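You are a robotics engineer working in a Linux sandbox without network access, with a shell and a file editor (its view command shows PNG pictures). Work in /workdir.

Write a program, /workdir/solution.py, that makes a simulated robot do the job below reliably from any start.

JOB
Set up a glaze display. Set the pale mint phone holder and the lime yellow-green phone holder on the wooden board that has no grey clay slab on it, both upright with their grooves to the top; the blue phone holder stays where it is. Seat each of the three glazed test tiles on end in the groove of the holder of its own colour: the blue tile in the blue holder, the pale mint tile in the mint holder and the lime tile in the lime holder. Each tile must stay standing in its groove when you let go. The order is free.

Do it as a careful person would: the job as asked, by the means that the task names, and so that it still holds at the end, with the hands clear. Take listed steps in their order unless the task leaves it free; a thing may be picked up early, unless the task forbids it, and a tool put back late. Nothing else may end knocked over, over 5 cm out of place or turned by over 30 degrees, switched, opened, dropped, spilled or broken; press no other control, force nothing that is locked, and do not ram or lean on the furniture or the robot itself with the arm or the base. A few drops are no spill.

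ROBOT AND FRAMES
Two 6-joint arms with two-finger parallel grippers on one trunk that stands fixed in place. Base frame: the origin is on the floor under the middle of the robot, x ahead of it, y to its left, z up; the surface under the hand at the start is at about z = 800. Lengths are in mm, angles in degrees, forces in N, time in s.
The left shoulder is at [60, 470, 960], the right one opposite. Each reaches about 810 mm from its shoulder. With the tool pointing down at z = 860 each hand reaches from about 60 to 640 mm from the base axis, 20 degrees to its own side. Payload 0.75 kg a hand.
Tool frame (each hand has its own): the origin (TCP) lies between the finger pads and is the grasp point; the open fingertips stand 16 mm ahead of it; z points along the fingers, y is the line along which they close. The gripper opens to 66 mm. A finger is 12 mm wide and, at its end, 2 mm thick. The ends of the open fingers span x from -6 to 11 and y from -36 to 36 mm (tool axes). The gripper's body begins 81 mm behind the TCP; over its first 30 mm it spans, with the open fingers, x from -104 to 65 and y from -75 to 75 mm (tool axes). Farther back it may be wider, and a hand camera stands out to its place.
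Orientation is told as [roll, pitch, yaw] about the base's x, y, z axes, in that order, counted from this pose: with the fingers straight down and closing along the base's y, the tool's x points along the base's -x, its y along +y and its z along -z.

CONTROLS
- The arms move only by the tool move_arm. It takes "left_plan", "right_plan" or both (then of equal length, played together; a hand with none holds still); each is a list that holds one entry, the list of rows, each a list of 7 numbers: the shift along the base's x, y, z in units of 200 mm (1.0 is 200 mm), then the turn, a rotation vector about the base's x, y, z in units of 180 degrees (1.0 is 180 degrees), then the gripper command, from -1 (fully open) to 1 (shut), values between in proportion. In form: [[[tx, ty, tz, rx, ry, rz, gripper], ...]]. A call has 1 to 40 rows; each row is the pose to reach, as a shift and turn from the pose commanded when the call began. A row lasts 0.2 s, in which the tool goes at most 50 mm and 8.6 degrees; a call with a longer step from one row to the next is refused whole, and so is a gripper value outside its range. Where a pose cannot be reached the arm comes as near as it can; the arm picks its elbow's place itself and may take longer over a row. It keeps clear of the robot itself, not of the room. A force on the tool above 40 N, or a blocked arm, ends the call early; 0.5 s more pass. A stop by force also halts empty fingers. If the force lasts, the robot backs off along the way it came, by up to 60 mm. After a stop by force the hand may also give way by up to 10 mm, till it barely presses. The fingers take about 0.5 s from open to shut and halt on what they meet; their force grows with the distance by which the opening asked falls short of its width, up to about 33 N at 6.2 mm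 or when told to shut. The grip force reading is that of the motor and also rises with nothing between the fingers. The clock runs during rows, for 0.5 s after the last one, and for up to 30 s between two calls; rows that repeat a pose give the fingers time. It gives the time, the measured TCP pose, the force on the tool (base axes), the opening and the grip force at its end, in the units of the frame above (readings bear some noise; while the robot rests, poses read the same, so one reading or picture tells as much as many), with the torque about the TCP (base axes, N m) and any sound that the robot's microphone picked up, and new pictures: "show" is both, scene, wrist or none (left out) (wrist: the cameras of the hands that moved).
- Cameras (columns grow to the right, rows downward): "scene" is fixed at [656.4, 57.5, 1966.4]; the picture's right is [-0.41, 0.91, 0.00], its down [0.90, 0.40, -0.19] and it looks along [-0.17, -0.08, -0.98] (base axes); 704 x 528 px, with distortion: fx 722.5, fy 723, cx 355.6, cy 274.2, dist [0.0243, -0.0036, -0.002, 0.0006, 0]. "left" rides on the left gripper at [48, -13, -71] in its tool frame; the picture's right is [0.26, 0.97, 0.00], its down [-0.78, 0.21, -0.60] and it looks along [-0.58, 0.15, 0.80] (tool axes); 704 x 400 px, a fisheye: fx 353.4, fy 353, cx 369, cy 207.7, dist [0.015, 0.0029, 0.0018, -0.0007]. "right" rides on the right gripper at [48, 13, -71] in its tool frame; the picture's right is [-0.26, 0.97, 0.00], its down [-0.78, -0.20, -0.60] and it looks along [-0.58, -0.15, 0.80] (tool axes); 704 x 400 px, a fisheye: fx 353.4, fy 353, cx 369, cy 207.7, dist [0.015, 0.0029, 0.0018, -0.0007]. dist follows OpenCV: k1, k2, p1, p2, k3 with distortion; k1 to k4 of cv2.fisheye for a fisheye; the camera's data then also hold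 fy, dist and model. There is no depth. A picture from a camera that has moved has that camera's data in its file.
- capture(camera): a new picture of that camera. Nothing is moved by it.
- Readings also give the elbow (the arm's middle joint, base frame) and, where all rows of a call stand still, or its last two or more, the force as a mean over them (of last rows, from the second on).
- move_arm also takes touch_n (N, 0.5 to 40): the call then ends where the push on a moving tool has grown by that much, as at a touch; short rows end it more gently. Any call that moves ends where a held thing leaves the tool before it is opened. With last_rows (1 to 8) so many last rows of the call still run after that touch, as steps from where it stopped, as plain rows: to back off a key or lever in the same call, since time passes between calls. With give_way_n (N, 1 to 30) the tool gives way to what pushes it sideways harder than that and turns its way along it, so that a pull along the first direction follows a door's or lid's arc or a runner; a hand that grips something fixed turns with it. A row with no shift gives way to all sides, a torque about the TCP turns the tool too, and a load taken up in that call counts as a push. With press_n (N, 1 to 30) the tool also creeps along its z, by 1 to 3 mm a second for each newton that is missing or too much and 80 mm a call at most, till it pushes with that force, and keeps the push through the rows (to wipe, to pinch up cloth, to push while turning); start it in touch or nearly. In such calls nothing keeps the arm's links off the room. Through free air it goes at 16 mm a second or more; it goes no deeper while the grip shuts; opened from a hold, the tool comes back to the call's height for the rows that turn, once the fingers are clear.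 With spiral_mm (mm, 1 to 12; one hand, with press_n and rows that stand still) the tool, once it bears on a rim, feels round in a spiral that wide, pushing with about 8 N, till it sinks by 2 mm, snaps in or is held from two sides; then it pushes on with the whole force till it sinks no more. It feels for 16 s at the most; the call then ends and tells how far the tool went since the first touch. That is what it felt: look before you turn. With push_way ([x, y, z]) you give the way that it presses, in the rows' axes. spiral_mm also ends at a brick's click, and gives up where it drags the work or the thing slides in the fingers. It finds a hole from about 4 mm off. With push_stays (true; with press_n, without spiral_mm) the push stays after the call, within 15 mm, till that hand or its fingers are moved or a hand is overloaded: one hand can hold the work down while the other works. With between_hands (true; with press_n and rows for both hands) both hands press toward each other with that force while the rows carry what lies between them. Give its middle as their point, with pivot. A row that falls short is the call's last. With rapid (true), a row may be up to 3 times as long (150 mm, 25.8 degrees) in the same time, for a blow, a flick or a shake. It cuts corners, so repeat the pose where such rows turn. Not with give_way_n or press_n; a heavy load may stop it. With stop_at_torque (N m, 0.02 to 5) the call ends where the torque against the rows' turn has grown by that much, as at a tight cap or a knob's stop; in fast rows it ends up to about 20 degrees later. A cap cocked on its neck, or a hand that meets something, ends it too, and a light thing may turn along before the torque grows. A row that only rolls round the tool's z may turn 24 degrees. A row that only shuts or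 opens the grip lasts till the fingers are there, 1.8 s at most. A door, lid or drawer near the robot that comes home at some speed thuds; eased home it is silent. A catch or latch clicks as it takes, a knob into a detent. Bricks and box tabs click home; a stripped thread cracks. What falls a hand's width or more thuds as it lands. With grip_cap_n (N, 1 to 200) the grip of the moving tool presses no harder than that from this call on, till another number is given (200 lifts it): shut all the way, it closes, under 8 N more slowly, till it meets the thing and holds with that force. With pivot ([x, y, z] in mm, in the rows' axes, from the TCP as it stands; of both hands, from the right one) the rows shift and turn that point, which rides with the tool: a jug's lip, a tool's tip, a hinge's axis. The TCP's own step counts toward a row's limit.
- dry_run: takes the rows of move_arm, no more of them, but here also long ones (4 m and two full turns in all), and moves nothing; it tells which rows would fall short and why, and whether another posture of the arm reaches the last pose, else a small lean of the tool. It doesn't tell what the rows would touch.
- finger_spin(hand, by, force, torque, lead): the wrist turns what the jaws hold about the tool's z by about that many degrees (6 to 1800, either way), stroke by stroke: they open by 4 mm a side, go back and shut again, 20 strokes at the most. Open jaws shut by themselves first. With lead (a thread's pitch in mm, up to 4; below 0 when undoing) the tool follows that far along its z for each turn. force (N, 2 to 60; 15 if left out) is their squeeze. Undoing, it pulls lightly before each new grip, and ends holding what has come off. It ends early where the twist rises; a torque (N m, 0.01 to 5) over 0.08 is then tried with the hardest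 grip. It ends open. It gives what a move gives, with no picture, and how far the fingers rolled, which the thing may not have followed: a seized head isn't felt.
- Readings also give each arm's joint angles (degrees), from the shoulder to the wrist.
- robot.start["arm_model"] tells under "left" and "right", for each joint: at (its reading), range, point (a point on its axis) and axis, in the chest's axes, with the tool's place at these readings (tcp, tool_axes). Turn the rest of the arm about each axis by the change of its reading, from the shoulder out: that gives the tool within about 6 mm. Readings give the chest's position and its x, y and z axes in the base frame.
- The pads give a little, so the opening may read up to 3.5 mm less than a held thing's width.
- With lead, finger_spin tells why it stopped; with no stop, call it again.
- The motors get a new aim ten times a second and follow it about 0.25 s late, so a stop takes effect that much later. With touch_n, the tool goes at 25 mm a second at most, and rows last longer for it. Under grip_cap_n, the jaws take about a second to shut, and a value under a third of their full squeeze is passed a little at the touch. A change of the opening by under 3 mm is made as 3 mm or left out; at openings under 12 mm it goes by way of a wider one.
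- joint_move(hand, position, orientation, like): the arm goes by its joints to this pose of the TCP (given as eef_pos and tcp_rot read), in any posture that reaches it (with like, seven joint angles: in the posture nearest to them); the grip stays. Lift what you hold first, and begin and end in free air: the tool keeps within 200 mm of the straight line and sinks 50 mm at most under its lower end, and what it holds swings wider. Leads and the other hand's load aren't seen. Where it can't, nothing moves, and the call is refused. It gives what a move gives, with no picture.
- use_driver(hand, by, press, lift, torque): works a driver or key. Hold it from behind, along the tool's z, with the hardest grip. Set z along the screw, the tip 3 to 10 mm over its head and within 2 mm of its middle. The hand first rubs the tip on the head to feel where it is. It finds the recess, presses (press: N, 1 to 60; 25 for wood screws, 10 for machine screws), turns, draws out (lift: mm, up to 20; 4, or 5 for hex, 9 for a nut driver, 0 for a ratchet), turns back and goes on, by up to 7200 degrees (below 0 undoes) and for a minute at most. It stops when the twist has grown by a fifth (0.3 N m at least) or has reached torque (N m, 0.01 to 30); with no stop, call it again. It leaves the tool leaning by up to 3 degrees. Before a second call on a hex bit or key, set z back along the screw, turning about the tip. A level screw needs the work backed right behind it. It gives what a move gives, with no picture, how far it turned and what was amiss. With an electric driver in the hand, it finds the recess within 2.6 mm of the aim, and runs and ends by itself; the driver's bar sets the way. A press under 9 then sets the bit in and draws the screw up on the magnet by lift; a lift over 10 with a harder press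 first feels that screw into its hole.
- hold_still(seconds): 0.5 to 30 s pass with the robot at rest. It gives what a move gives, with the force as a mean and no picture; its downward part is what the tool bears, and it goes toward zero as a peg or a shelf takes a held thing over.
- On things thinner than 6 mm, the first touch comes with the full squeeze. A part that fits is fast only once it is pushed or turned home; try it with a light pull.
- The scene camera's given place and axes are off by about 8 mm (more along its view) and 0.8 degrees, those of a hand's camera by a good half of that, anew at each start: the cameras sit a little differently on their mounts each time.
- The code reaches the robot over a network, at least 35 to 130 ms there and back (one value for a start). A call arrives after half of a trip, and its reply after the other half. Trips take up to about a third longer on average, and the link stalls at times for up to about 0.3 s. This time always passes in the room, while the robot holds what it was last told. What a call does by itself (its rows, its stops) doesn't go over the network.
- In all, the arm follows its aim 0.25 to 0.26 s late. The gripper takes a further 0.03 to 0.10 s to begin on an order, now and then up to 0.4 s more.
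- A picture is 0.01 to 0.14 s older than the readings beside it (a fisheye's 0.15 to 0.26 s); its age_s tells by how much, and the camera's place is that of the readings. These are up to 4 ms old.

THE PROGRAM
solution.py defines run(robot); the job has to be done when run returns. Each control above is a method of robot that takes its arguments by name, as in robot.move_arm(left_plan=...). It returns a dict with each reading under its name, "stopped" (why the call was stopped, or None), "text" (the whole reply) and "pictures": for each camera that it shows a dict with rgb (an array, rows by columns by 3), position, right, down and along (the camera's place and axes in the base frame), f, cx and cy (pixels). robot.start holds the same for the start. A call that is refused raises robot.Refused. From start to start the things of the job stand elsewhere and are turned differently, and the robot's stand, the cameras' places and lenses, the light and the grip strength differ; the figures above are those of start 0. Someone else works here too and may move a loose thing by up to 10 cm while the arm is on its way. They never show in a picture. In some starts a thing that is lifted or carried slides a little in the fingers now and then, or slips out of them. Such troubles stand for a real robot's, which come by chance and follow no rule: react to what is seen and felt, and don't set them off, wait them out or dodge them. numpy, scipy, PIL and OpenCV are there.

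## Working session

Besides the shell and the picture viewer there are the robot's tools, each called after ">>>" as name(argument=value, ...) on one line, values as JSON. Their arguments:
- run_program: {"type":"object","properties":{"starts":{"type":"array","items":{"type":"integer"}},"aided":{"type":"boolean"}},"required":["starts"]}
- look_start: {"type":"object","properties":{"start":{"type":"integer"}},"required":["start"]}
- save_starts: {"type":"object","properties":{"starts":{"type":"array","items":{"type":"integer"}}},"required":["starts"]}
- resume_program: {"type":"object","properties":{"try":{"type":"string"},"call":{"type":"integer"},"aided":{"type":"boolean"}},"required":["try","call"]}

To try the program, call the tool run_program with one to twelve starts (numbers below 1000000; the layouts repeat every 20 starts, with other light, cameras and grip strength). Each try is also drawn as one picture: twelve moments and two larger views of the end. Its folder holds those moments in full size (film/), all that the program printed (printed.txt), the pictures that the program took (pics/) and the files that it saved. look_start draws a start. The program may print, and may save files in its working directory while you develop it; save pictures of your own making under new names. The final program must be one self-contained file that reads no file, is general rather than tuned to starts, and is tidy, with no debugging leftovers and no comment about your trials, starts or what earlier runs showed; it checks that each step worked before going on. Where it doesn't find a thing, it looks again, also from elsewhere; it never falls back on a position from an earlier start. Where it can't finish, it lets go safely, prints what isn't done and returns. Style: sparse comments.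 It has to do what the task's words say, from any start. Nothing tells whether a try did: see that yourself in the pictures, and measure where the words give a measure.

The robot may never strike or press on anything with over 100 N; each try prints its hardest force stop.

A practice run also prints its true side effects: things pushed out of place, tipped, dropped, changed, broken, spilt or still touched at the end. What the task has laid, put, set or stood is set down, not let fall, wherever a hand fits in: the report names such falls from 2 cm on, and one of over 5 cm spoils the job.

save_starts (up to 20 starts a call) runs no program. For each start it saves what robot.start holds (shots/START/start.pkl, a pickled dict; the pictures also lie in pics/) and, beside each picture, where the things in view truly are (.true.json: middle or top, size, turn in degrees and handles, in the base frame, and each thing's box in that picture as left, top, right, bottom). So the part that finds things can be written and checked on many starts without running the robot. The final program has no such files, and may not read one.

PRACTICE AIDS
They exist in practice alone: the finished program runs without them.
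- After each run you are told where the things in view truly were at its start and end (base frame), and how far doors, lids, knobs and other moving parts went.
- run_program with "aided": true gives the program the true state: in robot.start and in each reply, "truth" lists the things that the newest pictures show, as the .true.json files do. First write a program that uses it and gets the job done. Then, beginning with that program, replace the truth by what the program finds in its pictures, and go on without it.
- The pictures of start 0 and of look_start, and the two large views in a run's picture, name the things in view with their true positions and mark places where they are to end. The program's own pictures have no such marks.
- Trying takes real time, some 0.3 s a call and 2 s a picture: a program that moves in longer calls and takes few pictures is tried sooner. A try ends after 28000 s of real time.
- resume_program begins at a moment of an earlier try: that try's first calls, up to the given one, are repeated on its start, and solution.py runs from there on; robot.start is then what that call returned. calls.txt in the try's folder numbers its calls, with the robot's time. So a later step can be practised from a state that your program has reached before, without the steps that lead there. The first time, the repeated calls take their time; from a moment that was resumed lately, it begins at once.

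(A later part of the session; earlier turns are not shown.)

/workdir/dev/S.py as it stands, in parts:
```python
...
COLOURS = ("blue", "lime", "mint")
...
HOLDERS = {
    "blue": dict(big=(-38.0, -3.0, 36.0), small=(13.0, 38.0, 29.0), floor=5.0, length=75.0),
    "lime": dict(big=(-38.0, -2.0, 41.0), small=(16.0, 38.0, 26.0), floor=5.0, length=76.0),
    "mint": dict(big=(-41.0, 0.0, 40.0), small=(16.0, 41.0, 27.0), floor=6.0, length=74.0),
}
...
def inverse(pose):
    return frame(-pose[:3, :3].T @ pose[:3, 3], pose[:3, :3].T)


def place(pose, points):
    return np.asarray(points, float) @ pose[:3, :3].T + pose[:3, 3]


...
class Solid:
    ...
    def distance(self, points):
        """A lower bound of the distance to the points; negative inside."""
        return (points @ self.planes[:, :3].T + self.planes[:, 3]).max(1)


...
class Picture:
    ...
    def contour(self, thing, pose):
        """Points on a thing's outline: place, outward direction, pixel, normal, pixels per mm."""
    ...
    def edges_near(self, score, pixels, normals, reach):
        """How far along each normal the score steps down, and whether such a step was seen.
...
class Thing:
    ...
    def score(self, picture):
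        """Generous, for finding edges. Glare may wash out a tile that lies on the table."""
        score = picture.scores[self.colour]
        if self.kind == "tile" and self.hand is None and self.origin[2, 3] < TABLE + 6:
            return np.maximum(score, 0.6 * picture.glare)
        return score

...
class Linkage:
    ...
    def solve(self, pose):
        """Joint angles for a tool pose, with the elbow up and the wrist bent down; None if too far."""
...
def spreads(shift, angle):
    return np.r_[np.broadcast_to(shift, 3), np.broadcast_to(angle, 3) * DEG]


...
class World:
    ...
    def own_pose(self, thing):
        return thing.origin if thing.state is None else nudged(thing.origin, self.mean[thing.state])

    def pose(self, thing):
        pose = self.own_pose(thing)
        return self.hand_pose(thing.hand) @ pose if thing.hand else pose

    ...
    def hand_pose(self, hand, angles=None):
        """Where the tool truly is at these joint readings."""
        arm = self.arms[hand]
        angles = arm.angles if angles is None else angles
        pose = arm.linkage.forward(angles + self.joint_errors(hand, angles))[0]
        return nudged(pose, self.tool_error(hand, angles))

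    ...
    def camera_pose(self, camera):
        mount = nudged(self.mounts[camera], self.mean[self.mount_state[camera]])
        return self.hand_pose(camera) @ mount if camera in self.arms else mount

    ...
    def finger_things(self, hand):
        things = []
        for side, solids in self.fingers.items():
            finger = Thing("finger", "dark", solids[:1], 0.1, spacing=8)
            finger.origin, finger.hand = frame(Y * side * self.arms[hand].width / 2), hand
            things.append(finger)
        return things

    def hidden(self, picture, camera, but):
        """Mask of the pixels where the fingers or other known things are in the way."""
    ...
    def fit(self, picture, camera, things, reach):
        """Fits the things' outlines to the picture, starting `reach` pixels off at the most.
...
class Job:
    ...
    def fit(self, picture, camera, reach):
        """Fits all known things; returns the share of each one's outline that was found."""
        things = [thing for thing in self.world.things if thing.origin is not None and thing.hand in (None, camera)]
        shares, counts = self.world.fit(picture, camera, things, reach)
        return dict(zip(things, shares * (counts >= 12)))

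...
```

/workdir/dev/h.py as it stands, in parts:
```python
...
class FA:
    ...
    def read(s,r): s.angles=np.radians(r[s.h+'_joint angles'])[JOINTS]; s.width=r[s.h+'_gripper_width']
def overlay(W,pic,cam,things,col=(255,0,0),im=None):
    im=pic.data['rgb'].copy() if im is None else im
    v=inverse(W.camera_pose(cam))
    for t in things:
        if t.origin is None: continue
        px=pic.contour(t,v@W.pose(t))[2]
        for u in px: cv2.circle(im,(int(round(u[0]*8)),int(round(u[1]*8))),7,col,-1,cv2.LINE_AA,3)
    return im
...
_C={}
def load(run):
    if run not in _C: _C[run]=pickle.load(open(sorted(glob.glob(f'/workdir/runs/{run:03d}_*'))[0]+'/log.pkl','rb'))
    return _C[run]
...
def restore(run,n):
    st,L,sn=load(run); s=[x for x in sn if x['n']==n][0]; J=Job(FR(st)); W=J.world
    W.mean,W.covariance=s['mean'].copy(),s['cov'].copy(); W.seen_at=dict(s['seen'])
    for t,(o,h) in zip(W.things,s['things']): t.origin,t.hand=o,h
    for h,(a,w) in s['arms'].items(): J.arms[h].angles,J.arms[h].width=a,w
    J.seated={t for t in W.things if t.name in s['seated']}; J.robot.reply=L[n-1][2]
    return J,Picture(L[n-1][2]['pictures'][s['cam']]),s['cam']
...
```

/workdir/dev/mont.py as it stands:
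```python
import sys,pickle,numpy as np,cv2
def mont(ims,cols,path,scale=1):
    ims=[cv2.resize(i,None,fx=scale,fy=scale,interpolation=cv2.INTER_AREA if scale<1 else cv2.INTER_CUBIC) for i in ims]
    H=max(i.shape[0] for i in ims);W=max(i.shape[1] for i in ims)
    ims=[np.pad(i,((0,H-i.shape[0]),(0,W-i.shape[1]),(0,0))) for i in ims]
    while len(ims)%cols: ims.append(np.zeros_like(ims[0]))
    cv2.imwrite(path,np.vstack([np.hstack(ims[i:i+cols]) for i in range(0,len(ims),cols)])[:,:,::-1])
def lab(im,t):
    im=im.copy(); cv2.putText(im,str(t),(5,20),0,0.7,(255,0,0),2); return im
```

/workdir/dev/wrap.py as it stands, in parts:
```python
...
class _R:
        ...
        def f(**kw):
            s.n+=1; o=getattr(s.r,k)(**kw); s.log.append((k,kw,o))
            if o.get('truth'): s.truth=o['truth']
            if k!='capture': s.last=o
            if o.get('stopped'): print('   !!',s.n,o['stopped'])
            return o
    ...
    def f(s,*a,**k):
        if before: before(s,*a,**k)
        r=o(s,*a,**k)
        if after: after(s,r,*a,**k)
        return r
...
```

View /workdir/runs/010_start6/film.png

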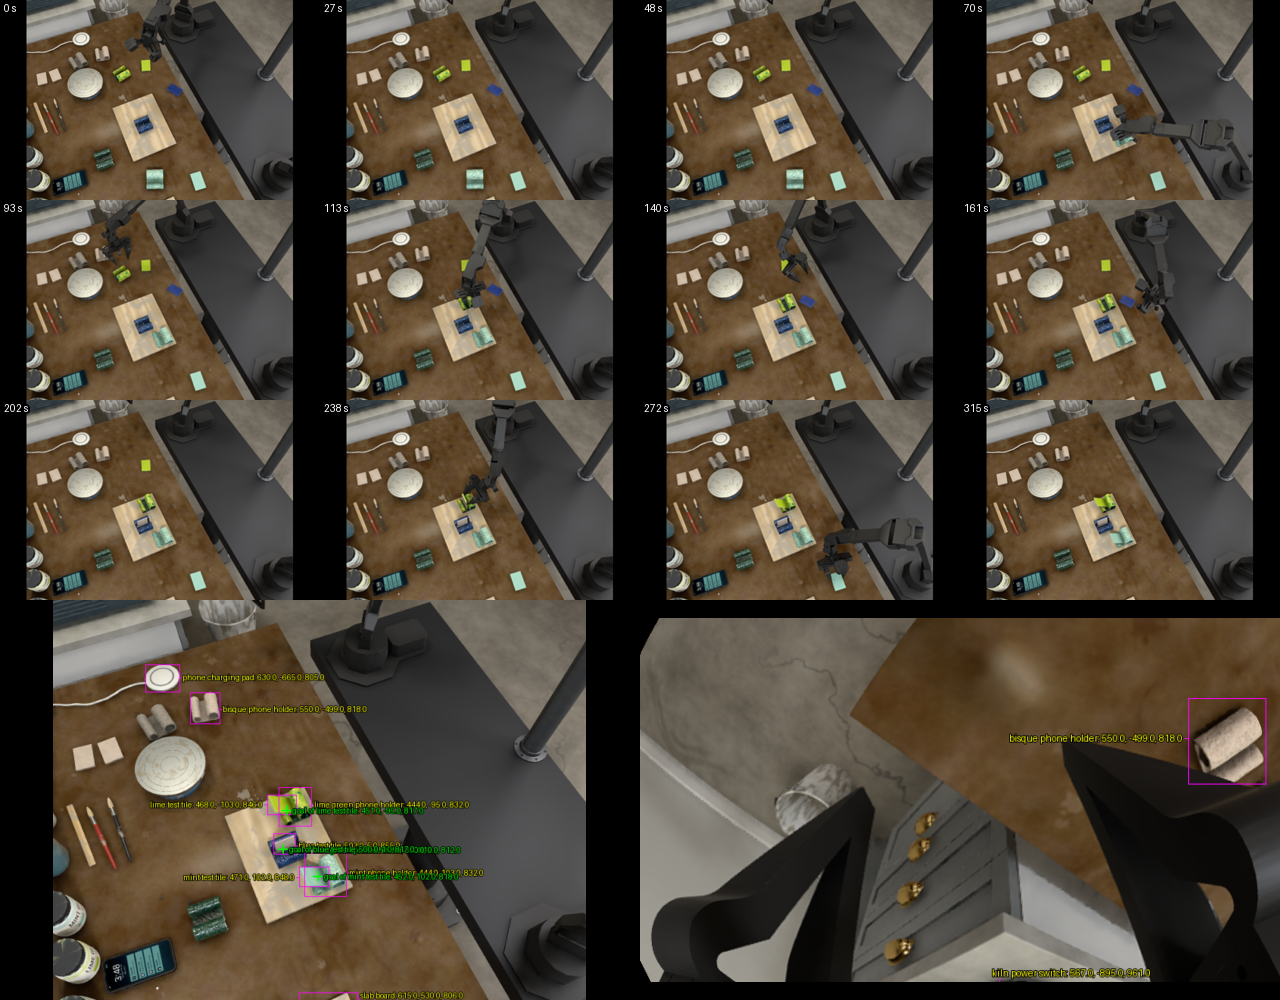

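```bash
cd /workdir && cat > dev/ov.py <<'E'
import sys,glob,cv2; sys.path.insert(0,'dev')
from mont import mont
# usage: ov.py [scale] run_start:from-to ...
args=sys.argv[1:]; scale=None
if ':' not in args[0]: scale=float(args.pop(0))
fs=[]
for a in args:
    r,rng=a.split(':'); n,s=r.split('_'); run=f'runs/{int(n):03d}_start{s}'
    for part in rng.split(','):
        lo,hi=(part.split('-')*2)[:2]
        fs+=[f for f in sorted(glob.glob(run+'/o*.jpg')) if int(lo)<=int(f.split('/o')[-1][:-4])<=int(hi)]
ims=[cv2.imread(f)[:,:,::-1] for f in fs]; ims=[cv2.resize(i,(533,400)) if i.shape[0]>400 else i for i in ims]
n=len(ims); mont(ims,1 if n==1 else 2 if n<=4 else 3 if n<=12 else 4,'view/a.png',scale or (1 if n<=4 else .75 if n<=12 else .55))
E
python dev/ov.py 10_2:74-78 10_4:106,126 10_6:113-122; grep -A3 -E "\[(78)\] fit" runs/010_start2/printed.txt | cut -c1-200;  grep -A3 -E "\[(106|126)\] fit" runs/010_start4/printed.txt | cut -c1-200; sed -n '/\[109\]/,/\[123\]/p' runs/010_start6/printed.txt | grep -v "blue \|mint "| cut -c1-200
```

```text
  [78] fit right wb:1.00 bt:1.00 wob [ 0.3  0.3 -1.2 -0.1  0.1 -0.1]
       blue tile H [498.1  -4.2 909.8] yaw -112.3 tilt 87.9 z0 871.8 | err [-1.9 -3.2  0.8] yaw 69.0 tilt 88 z0 871.0 own [ 0.4 -0.2 -0.  -2.2  0.4 -0.8]
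   TROUBLE the blue holder is not where it should be
the blue holder is not where it should be
  [106] fit right wb:0.81 lt:1.00 wob [-0.4 -1.5 -2.3 -0.1 -0.1 -0. ]
       blue tile  [551.   -7.4 853.4] yaw 131.4 tilt 95.4 z0 813.8 | err [-1.   8.6  5.4] yaw -90.0 tilt 50 z0 817.0 
       lime tile H [ 484.5 -101.4  908.5] yaw 22.5 tilt 89.9 z0 871.0 | err [-4.5 -0.4 -0.5] yaw 177.0 tilt 89 z0 872.0 own [ 0.6 -0.   0.2 -1.1  0.1 -0.6]
   TROUBLE the lime holder is not where it should be
--
  [126] fit right wb:0.84 lt:1.00 wob [-2.1 -0.7  0.2 -0.2  0.1  0.1]
       blue tile  [551.5  -9.5 853.1] yaw 137.2 tilt 95.9 z0 813.2 | err [-0.5  6.5  5.1] yaw -90.0 tilt 50 z0 817.0 
       lime tile H [481.6 -95.8 913.9] yaw 96.6 tilt 90.0 z0 876.3 | err [-6.4  1.2  1.9] yaw 156.0 tilt 90 z0 875.0 own [ 0.3  0.   0.1 -1.2  0.1 -0.5]
   TROUBLE the lime holder is not where it should be
  [109] fit right wb:0.83 lh:0.97 mh:0.79 bt:0.42 lt:0.95 wob [ 0.3 -0.4 -1.8 -0.1 -0.2 -0.2]
       lime holder  [441.2 -95.5 832.6] yaw -0.1 tilt 0.1 z0 812.0 | err [-2.8 -0.5  0.6] yaw 1.0 tilt 0 z0 812.0 
       lime tile H [448.6 -97.6 911.3] yaw 36.1 tilt 90.2 z0 873.7 | err [-2.4  1.4 -6.7] yaw -132.0 tilt 89 z0 880.0 own [ 0.3  0.2 -0.1 -0.1  0.1  0. ]
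  [110] r t=230.5 n=2  miss [-0.1 -0.5 -1.5] [-0.   0.1 -0.1] q [ 58.  24.  96. -55.  46. -86.] F [-0.2, -2.9, -3.8] w 49.0
  [111] fit right wb:1.00 lh:1.00 mh:0.65 bt:0.51 lt:0.97 wob [-0.3  0.5 -2.5 -0.1 -0.3 -0.3]
       lime holder  [440.8 -95.1 832.6] yaw -0.4 tilt 0.2 z0 812.0 | err [-3.2 -0.1  0.6] yaw 1.0 tilt 0 z0 812.0 
       lime tile H [447.7 -94.9 892.7] yaw -37.8 tilt 90.2 z0 855.1 | err [-3.3  2.1 -7.3] yaw -131.0 tilt 89 z0 862.0 own [ 0.4  0.1 -0.2 -0.2  0.1  0. ]
  [112] r t=232.9 n=3  miss [-1.7 -0.  -1.2] [-0.1  0.2  0.3] q [ 58.  27.  98. -58.  44. -82.] F [-1.0, -2.4, -2.1] w 49.0
  [113] r t=234.5 n=1  miss [-0.8  0.7  0.7] [ 0.3 -0.  -0. ] q [ 58.  27.  98. -58.  44. -81.] F [-1.7, -3.0, -3.2] w 49.0
  [114] fit right wb:1.00 lh:0.86 mh:0.64 bt:0.43 lt:0.91 wob [-0.2  0.6 -2.5 -0.  -0.3 -0.4]
       lime holder  [440.6 -95.5 832.6] yaw -0.4 tilt 0.2 z0 811.9 | err [-3.4 -0.5  0.6] yaw 1.0 tilt 0 z0 812.0 
       lime tile H [447.3 -94.3 866.2] yaw 56.9 tilt 90.1 z0 828.6 | err [-2.7  2.7 -6.8] yaw -153.0 tilt 89 z0 835.0 own [ 0.6  0.2 -0.4 -0.2  0.2 -0. ]
  [115] r t=236.8 n=4 PRESS miss [-0.7  0.6 -2.5] [-0.3  0.1  0.1] q [ 58.  29.  98. -60.  43. -79.] F [-1.5, -1.9, 3.7] w 49.0
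  [116] r t=238.2 n=1 PRESS miss [-0.2  0.8  0.5] [-0.3 -0.   0.1] q [ 58.  29.  98. -60.  43. -78.] F [-5.3, -7.8, 6.7] w 49.0
  [117] r t=239.9 n=2 PRESS miss [0.6 1.  3.9] [ 0.  -0.4  0. ] q [ 58.  29.  98. -61.  43. -77.] F [-2.1, -1.1, 8.9] w 49.0
  [119] fit right wb:0.98 lh:0.78 mh:0.68 bt:0.42 lt:0.89 wob [-0.3  0.6 -2.4  0.  -0.3 -0.4]
       lime holder  [440.6 -95.8 832.6] yaw -0.5 tilt 0.2 z0 811.9 | err [-3.4 -0.8  0.6] yaw 1.0 tilt 0 z0 812.0 
       lime tile H [448.5 -94.3 848. ] yaw -19.9 tilt 90.4 z0 810.4 | err [-3.5  1.7 -7. ] yaw -124.0 tilt 90 z0 817.0 own [ 0.6  0.2 -0.5 -0.4  0.1 -0. ]
  [120] grip 66.0 65.7 0.0
  [121] r t=245.2 n=7  miss [0.9 0.8 1. ] [ 0.3 -0.2 -0. ] q [ 62.  23. 101. -58.  47. -78.] F [4.0, 7.7, -1.2] w 65.7
  [122] fit right wb:0.98 lh:0.78 mh:0.64 bt:0.52 wob [ 0.4  0.3 -2.4 -0.1 -0.3 -0.3]
       lime holder  [440.6 -95.1 832.6] yaw 0.3 tilt 0.3 z0 811.8 | err [-3.4 -0.1  0.6] yaw 1.0 tilt 0 z0 812.0 
       lime tile  [448.6 -93.6 848. ] yaw -72.7 tilt 90.5 z0 809.8 | err [-20.4   3.4   2. ] yaw -178.0 tilt 46 z0 817.0 
   TROUBLE the lime tile is not where it should be
the lime tile is not where it should be
== recover call 122
  [123] r t=247.9 n=5  miss [ 0.  -1.2  0.6] [ 0.2 -0.2 -0.3] q [ 67.  17. 104. -55.  53. -79.] F [0.6, -3.6, -0.3] w 65.7
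```

View /workdir/view/a.png

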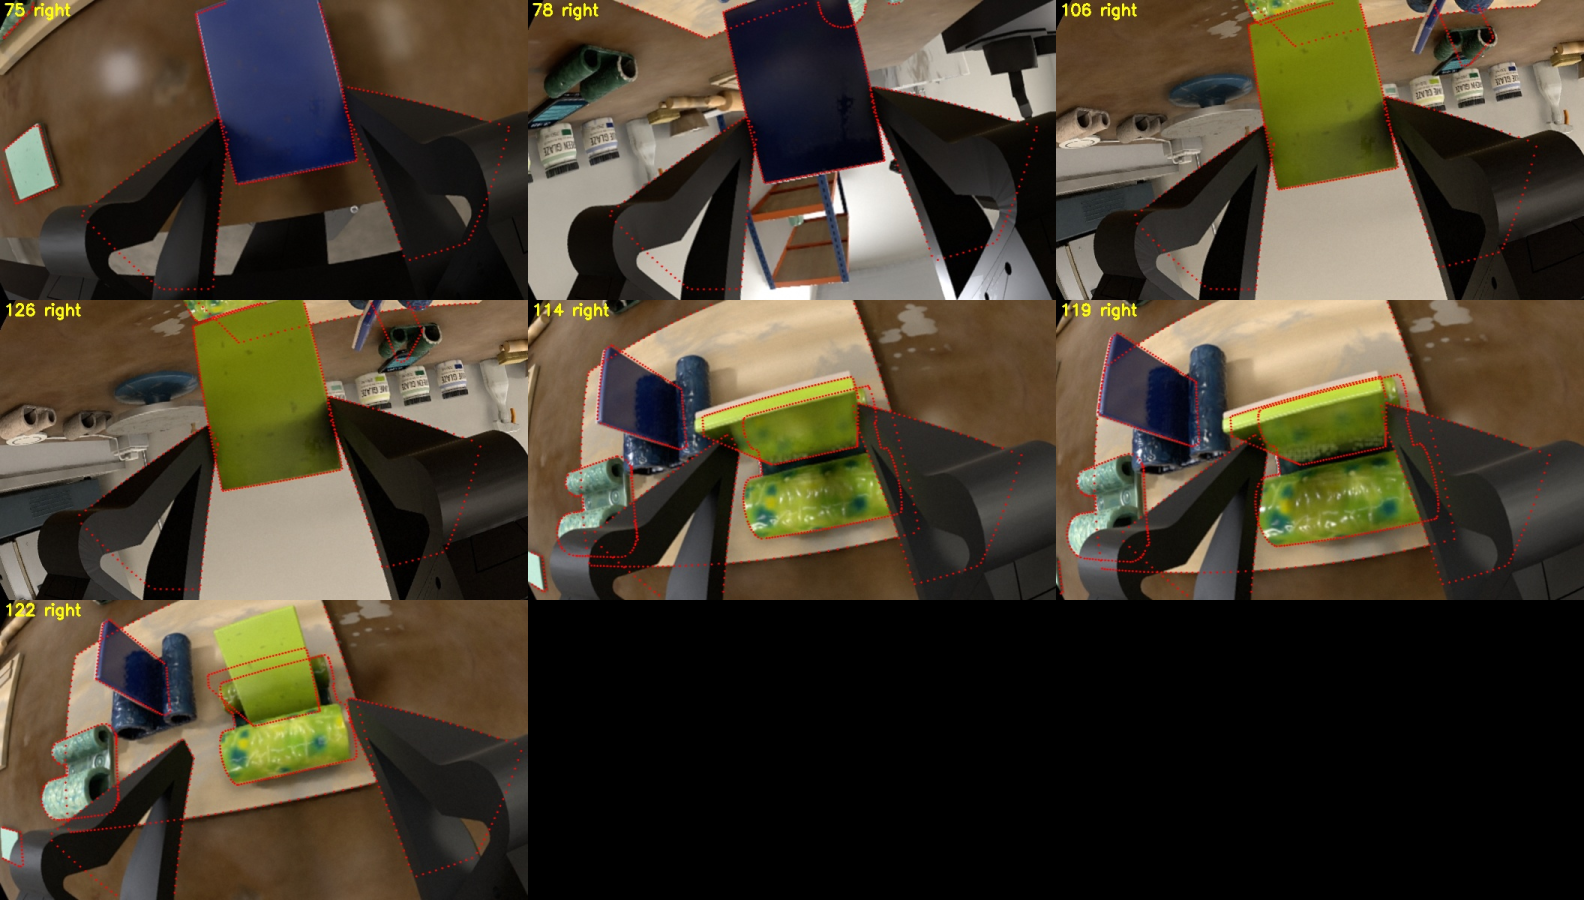

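```bash
cd /workdir && python - <<'E'
import re
s=open('dev/h.py').read()
s=s.replace("""    if run not in _C: _C[run]=pickle.load(open(sorted(glob.glob(f'/workdir/runs/{run:03d}_*'))[0]+'/log.pkl','rb'))""","""    n,st=run.split('_')
    if run not in _C: _C[run]=pickle.load(open(f'/workdir/runs/{int(n):03d}_start{st}/log.pkl','rb'))""")
open('dev/h.py','w').write(s)
E
cat > dev/u1.py <<'E'
from h import *
run='10_6'
st,L,sn=load(run)
ims=[]
for n in (106,109,114):
    J,pic,cam=restore(run,n); W=J.world
    T=L[n-1][2]['truth']
    for x in T:
        if 'tile' in x['name'] and 'lime' in x['name']: print(x)
    J.fit(pic,cam,14)
    t=W.tiles['lime']
    print(n,'cam',W.camera_pose(cam)[:3,3],'tile',W.pose(t)[:3,3],'hand',W.hand_pose(cam)[:3,3],'read',L[n-1][2][cam+'_eef_pos'], 'own',W.own_pose(t)[:3,3])
    im=overlay(W,pic,cam,W.things+W.finger_things(cam))
    ims.append(cv2.resize(im[:300,150:550],None,fx=2,fy=2,interpolation=cv2.INTER_CUBIC))
ims.append(cv2.resize(pic.data['rgb'][:300,150:550],None,fx=2,fy=2,interpolation=cv2.INTER_CUBIC))
mont(ims,2,'view/a.png',1)
E
cd dev && sed -i "s#'view/a.png'#'/workdir/view/a.png'#" u1.py && python u1.py
```

```text
{'name': 'lime test tile', 'centre': [353.0, -333.0, 827.0], 'size': [75.0, 50.0, 7.0], 'yaw': 71.0, 'tilt': 1, 'foot_top_z': [823.0, 830.0]}Traceback (most recent call last):
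  File "/workdir/dev/u1.py", line 12, in <module>
    print(n,'cam',W.camera_pose(cam)[:3,3],'tile',W.pose(t)[:3,3],'hand',W.hand_pose(cam)[:3,3],'read',L[n-1][2][cam+'_eef_pos'], 'own',W.own_pose(t)[:3,3])
                                                                                                       ~~~~~~~~~^^^^^^^^^^^^^^^^
KeyError: 'right_eef_pos'
```

View /workdir/view/a.png

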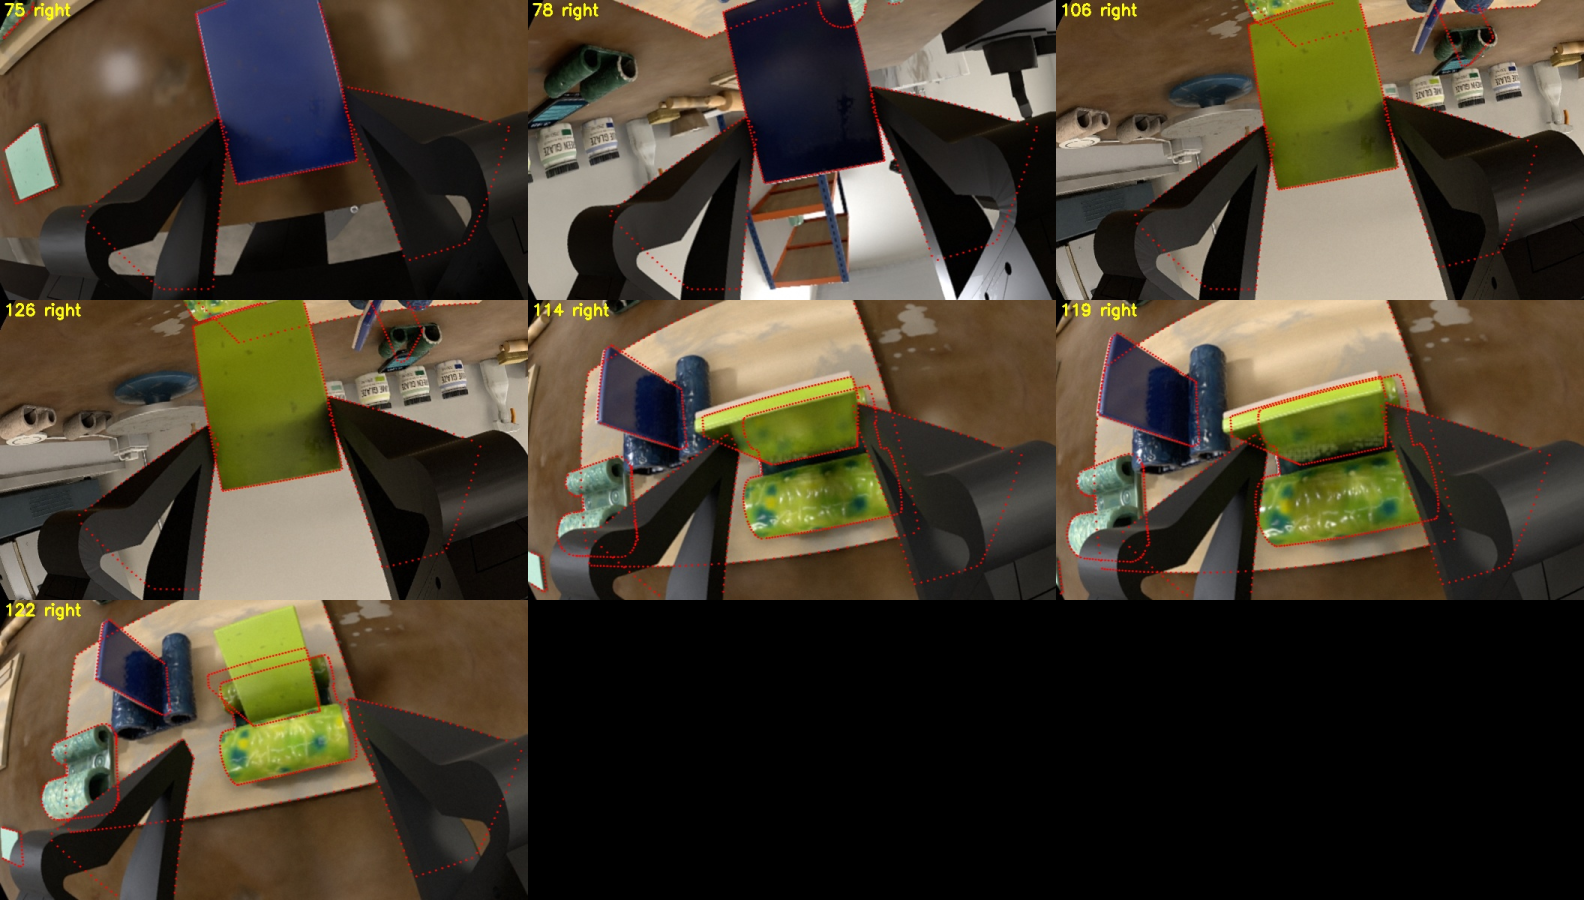

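```bash
cd /workdir/dev && sed -i "s#,'read',L\[n-1\]\[2\]\[cam+'_eef_pos'\]##" u1.py && python u1.py
```

```text
{'name': 'lime test tile', 'centre': [353.0, -333.0, 827.0], 'size': [75.0, 50.0, 7.0], 'yaw': 71.0, 'tilt': 1, 'foot_top_z': [823.0, 830.0]}
106 cam [ 294.48 -427.22  858.46] tile [ 349.07 -330.73  826.59] hand [ 341.35 -351.22  842.09] own [-5.38  0.03 26.29]
{'name': 'lime test tile', 'centre': [451.0, -99.0, 918.0], 'size': [75.0, 50.0, 7.0], 'yaw': -132.0, 'tilt': 89, 'foot_top_z': [880.0, 955.0]}
109 cam [ 416.96 -116.05 1021.84] tile [448.68 -98.   911.61] hand [433.13 -98.   934.35] own [-5.84  0.16 26.92]
{'name': 'lime test tile', 'centre': [450.0, -97.0, 873.0], 'size': [75.0, 50.0, 7.0], 'yaw': -153.0, 'tilt': 89, 'foot_top_z': [835.0, 911.0]}
114 cam [ 415.6  -112.32  976.03] tile [447.27 -94.3  866.22] hand [431.85 -94.15 888.57] own [-5.59  0.17 26.57]
```

View /workdir/view/a.png

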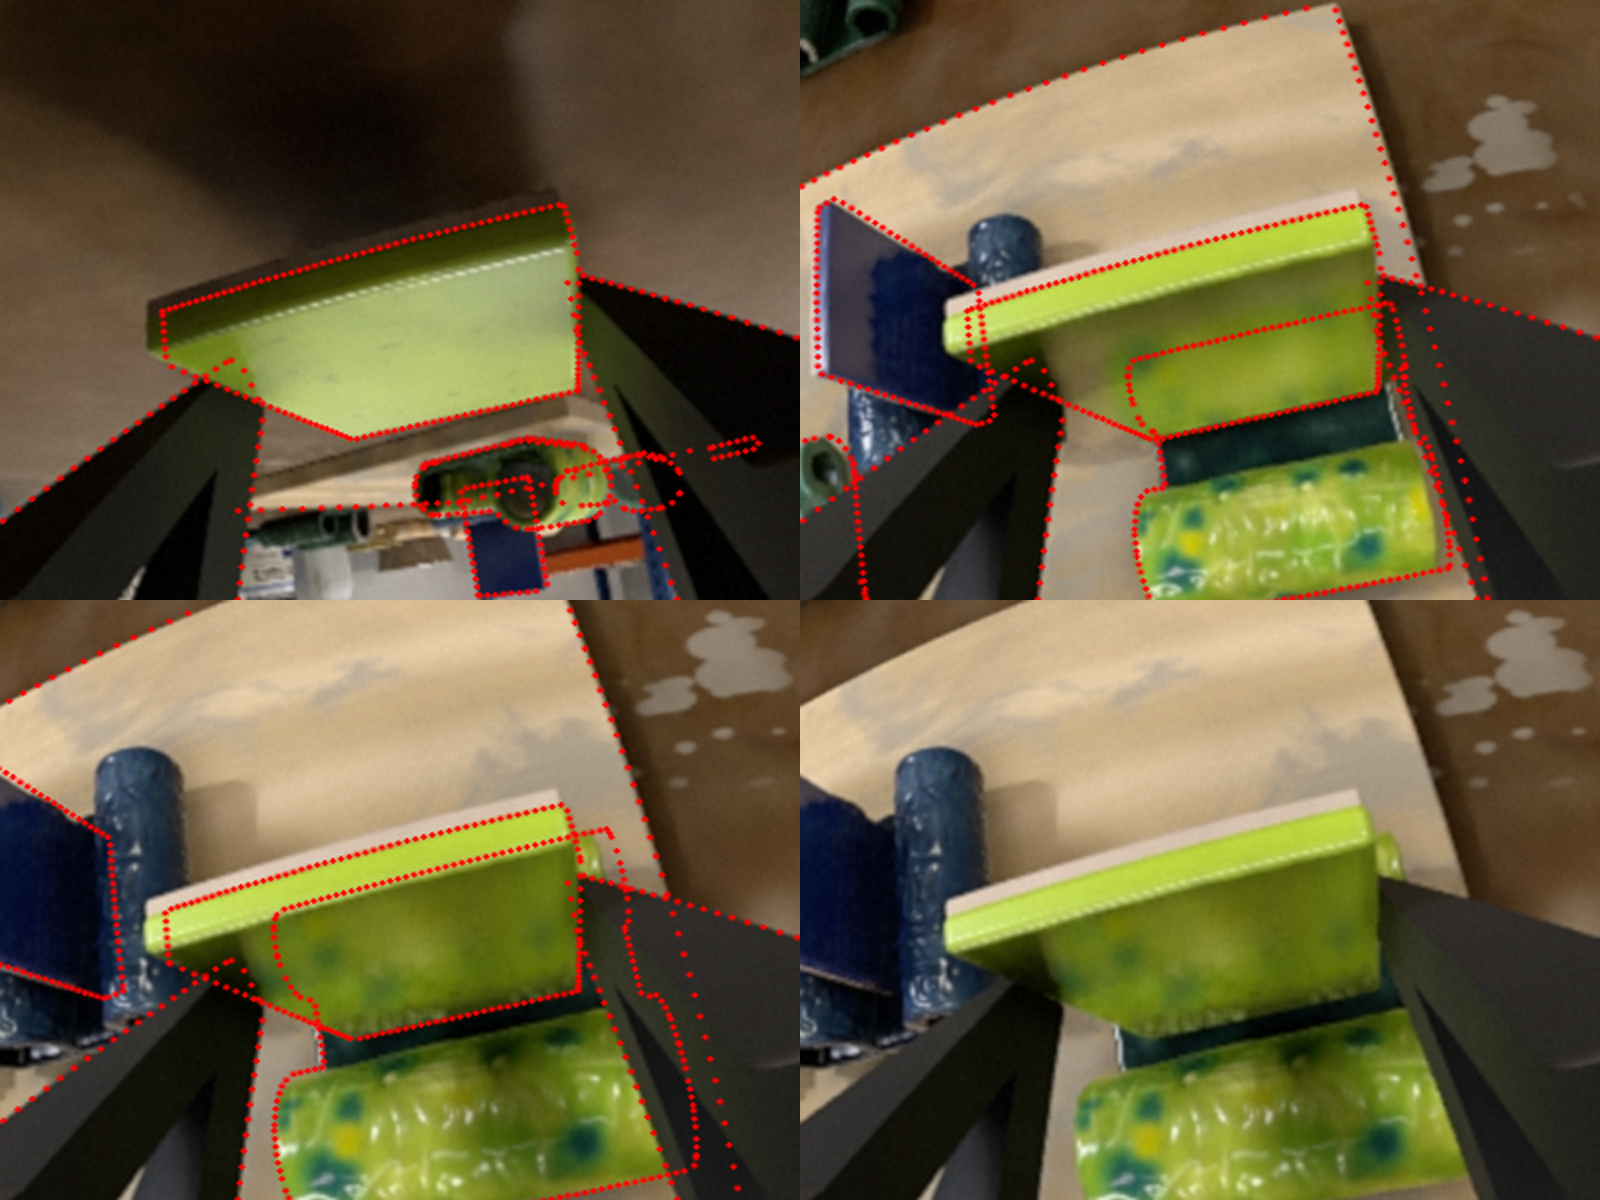

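```bash
cd /workdir/dev && cat > u2.py <<'E'
from h import *
rows=[]
for run in ('9_1','10_0','10_2','10_3','10_4','10_6','10_7'):
    st,L,sn=load(run)
    for k,kw,o in L:
        if k=='move_arm':
            h='left' if 'left_plan' in kw else 'right'
            rows.append((o[h+'_joint angles'][3],np.linalg.norm(o[h+'_ft_force']),o[h+'_joint angles'][5]))
rows=np.array(rows)
for lo in range(20,130,10):
    m=(rows[:,0]>=lo)&(rows[:,0]<lo+10)
    if m.any(): print(lo,m.sum(),'F med %.1f max %.1f'%(np.median(rows[m,1]),rows[m,1].max()))
print('wrist',np.percentile(rows[:,2],[0,5,50,95,100]))
E
python u2.py
cat > u3.py <<'E'
# refine holder shapes: linearised bundle over logged views
from h import *
import sys
runs=sys.argv[1:]
def solids(p):
    # p: big x0,x1,h,y0,y1,skew,zb ; small x0,x1,h,y0,y1,skew,zb ; floor
    out=[]; a=np.arange(20)*np.pi/10
    for r in (p[:7],p[7:14]):
        xs=(r[0]+r[1])/2+(r[1]-r[0])/2*np.cos(a); zs=r[6]+(r[2]-r[6])/2*(1+np.sin(a))
        out.append(np.array([(x+r[5]*y/37,y,z) for x,z in zip(xs,zs) for y in (r[3],r[4])]))
    return out
def P0(c):
    H=HOLDERS[c]; l=H['length']/2
    return np.array([*H['big'],-l,l,0,0,*H['small'],-l,l,0,0])
acc={c:[] for c in COLOURS}
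for run in runs:
    st,L,sn=load(run)
    for s in sn:
        if s['cam']=='scene': continue
        J,pic,cam=restore(run,s['n']); W=J.world
        if s['n']<16: continue
        sh=J.fit(pic,cam,12); view=W.camera_pose(cam)
        for c,t in W.holders.items():
            if t.origin is None or t.hand or sh.get(t,0)<0.6: continue
            pose=inverse(view)@W.pose(t)
            if np.linalg.norm(pose[:3,3])>230: continue
            mask=W.hidden(pic,cam,t)
            pts,out,px,nor,g=pic.contour(t,pose)
            off,seen=pic.edges_near(t.score(pic)*(mask==0),px,nor,7)
            if seen.sum()<40: continue
            lp=place(inverse(pose),pts); ln=out@pose[:3,:3]
            k=np.argmin([np.abs(so.distance(lp)) for so in t.solids],0); ok=seen&(k<2)
            lp,ln,k,off,g=lp[ok],ln[ok],k[ok],off[ok],g[ok]
            p=P0(c); b=solids(p); A=np.zeros((len(lp),14))
            idx=[np.argmin(((b[kk]-q)**2).sum(1)*1e-3-b[kk]@n) for kk,q,n in zip(k,lp,ln)]
            for j in range(14):
                d=p.copy(); d[j]+=1; b2=solids(d)
                A[:,j]=[(b2[kk][i]-b[kk][i])@n for kk,i,n in zip(k,idx,ln)]
            for j,kk in ((5,0),(12,1)): A[:,j]=(k==kk)*ln[:,0]*lp[:,1]/37
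            acc[c].append((A,np.hstack([ln,np.cross(lp,ln)]),off/g,run,s['n']))
pickle.dump(acc,open('acc.pkl','wb'))
E
time python u3.py 9_1 10_2 10_3 10_4 10_6
cat > u4.py <<'E'
from h import *
acc=pickle.load(open('acc.pkl','rb'))
names='bx0 bx1 bh by0 by1 bsk bz sx0 sx1 sh sy0 sy1 ssk sz'.split()
for c,V in acc.items():
    H=HOLDERS[c]; l=H['length']/2; p0=np.array([*H['big'],-l,l,0,0,*H['small'],-l,l,0,0])
    dp=np.zeros(14); ds=[np.zeros(6) for _ in V]; Pv=np.diag(1/spreads((3,3,.7),(.3,.3,3))**2)
    for it in range(12):
        N=np.eye(14)/9; b=np.zeros(14); res=[]; keep=[]
        for (A,B,y,_,_),d in zip(V,ds):
            r=y-A@dp-B@d; res.append(r); w=1/(1+(r/.8)**2)**2*min(1,30/len(y))/.25
            C=np.linalg.inv(B.T@(B*w[:,None])+Pv); AB=A.T@(B*w[:,None])
            N+=A.T@(A*w[:,None])-AB@C@AB.T; b+=A.T@(w*y)-AB@C@(B.T@(w*y)); keep.append((C,w))
        G=np.zeros((3,14)); G[0,[0,8]]=1; G[1,[3,4,10,11]]=1; G[2,[5,12]]=1
        dp=np.linalg.solve(N+1e4*G.T@G,b)
        ds=[C@(B.T@(w*(y-A@dp))) for (A,B,y,_,_),(C,w) in zip(V,keep)]
        if it in(0,11): print(c,len(V),'med abs %.2f'%np.median(np.abs(np.concatenate(res))))
    sd=np.sqrt(np.diag(np.linalg.inv(N+1e4*G.T@G)))
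    print('  '+' '.join(f'{n}={v:.1f}({d:+.1f}±{s:.1f})' for n,v,d,s in zip(names,p0+dp,dp,sd)))
E
python u4.py
```

```text
20 2 F med 21.4 max 30.5
30 5 F med 30.7 max 34.3
40 12 F med 9.8 max 32.9
50 15 F med 16.6 max 27.7
60 45 F med 11.1 max 27.6
70 92 F med 11.8 max 26.6
80 64 F med 10.2 max 23.4
90 106 F med 5.3 max 18.9
100 82 F med 8.7 max 23.2
110 82 F med 5.7 max 19.9
120 11 F med 4.6 max 21.4
wrist [23.3  40.11 57.9  80.59 98.  ]
blue 25 med abs 0.30
blue 25 med abs 0.22
  bx0=-38.0(+0.0±0.2) bx1=-3.5(-0.5±0.2) bh=35.4(-0.6±0.6) by0=-37.1(+0.4±0.2) by1=37.4(-0.1±0.2) bsk=0.3(+0.3±0.1) bz=0.6(+0.6±0.9) sx0=13.8(+0.8±0.2) sx1=38.0(-0.0±0.2) sh=28.4(-0.6±0.7) sy0=-37.3(+0.2±0.2) sy1=37.0(-0.5±0.2) ssk=-0.3(-0.3±0.1) sz=3.6(+3.6±0.9)
lime 64 med abs 0.31
lime 64 med abs 0.22
  bx0=-38.0(-0.0±0.1) bx1=-2.1(-0.1±0.1) bh=41.4(+0.4±0.2) by0=-37.2(+0.8±0.1) by1=37.1(-0.9±0.1) bsk=0.8(+0.8±0.0) bz=-1.2(-1.2±0.3) sx0=16.2(+0.2±0.2) sx1=38.0(+0.0±0.1) sh=27.1(+1.1±0.3) sy0=-37.7(+0.3±0.1) sy1=37.8(-0.2±0.1) ssk=-0.8(-0.8±0.0) sz=0.4(+0.4±0.7)
mint 51 med abs 0.36
mint 51 med abs 0.23
  bx0=-40.8(+0.2±0.1) bx1=-0.1(-0.1±0.1) bh=40.2(+0.2±0.4) by0=-36.4(+0.6±0.1) by1=36.3(-0.7±0.1) bsk=-0.1(-0.1±0.0) bz=0.2(+0.2±0.7) sx0=17.8(+1.8±0.2) sx1=40.8(-0.2±0.1) sh=27.6(+0.6±0.5) sy0=-36.2(+0.8±0.2) sy1=36.3(-0.7±0.2) ssk=0.1(+0.1±0.0) sz=1.8(+1.8±0.8)
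real	0m42.236s
user	1m23.086s
sys	0m0.486s
```

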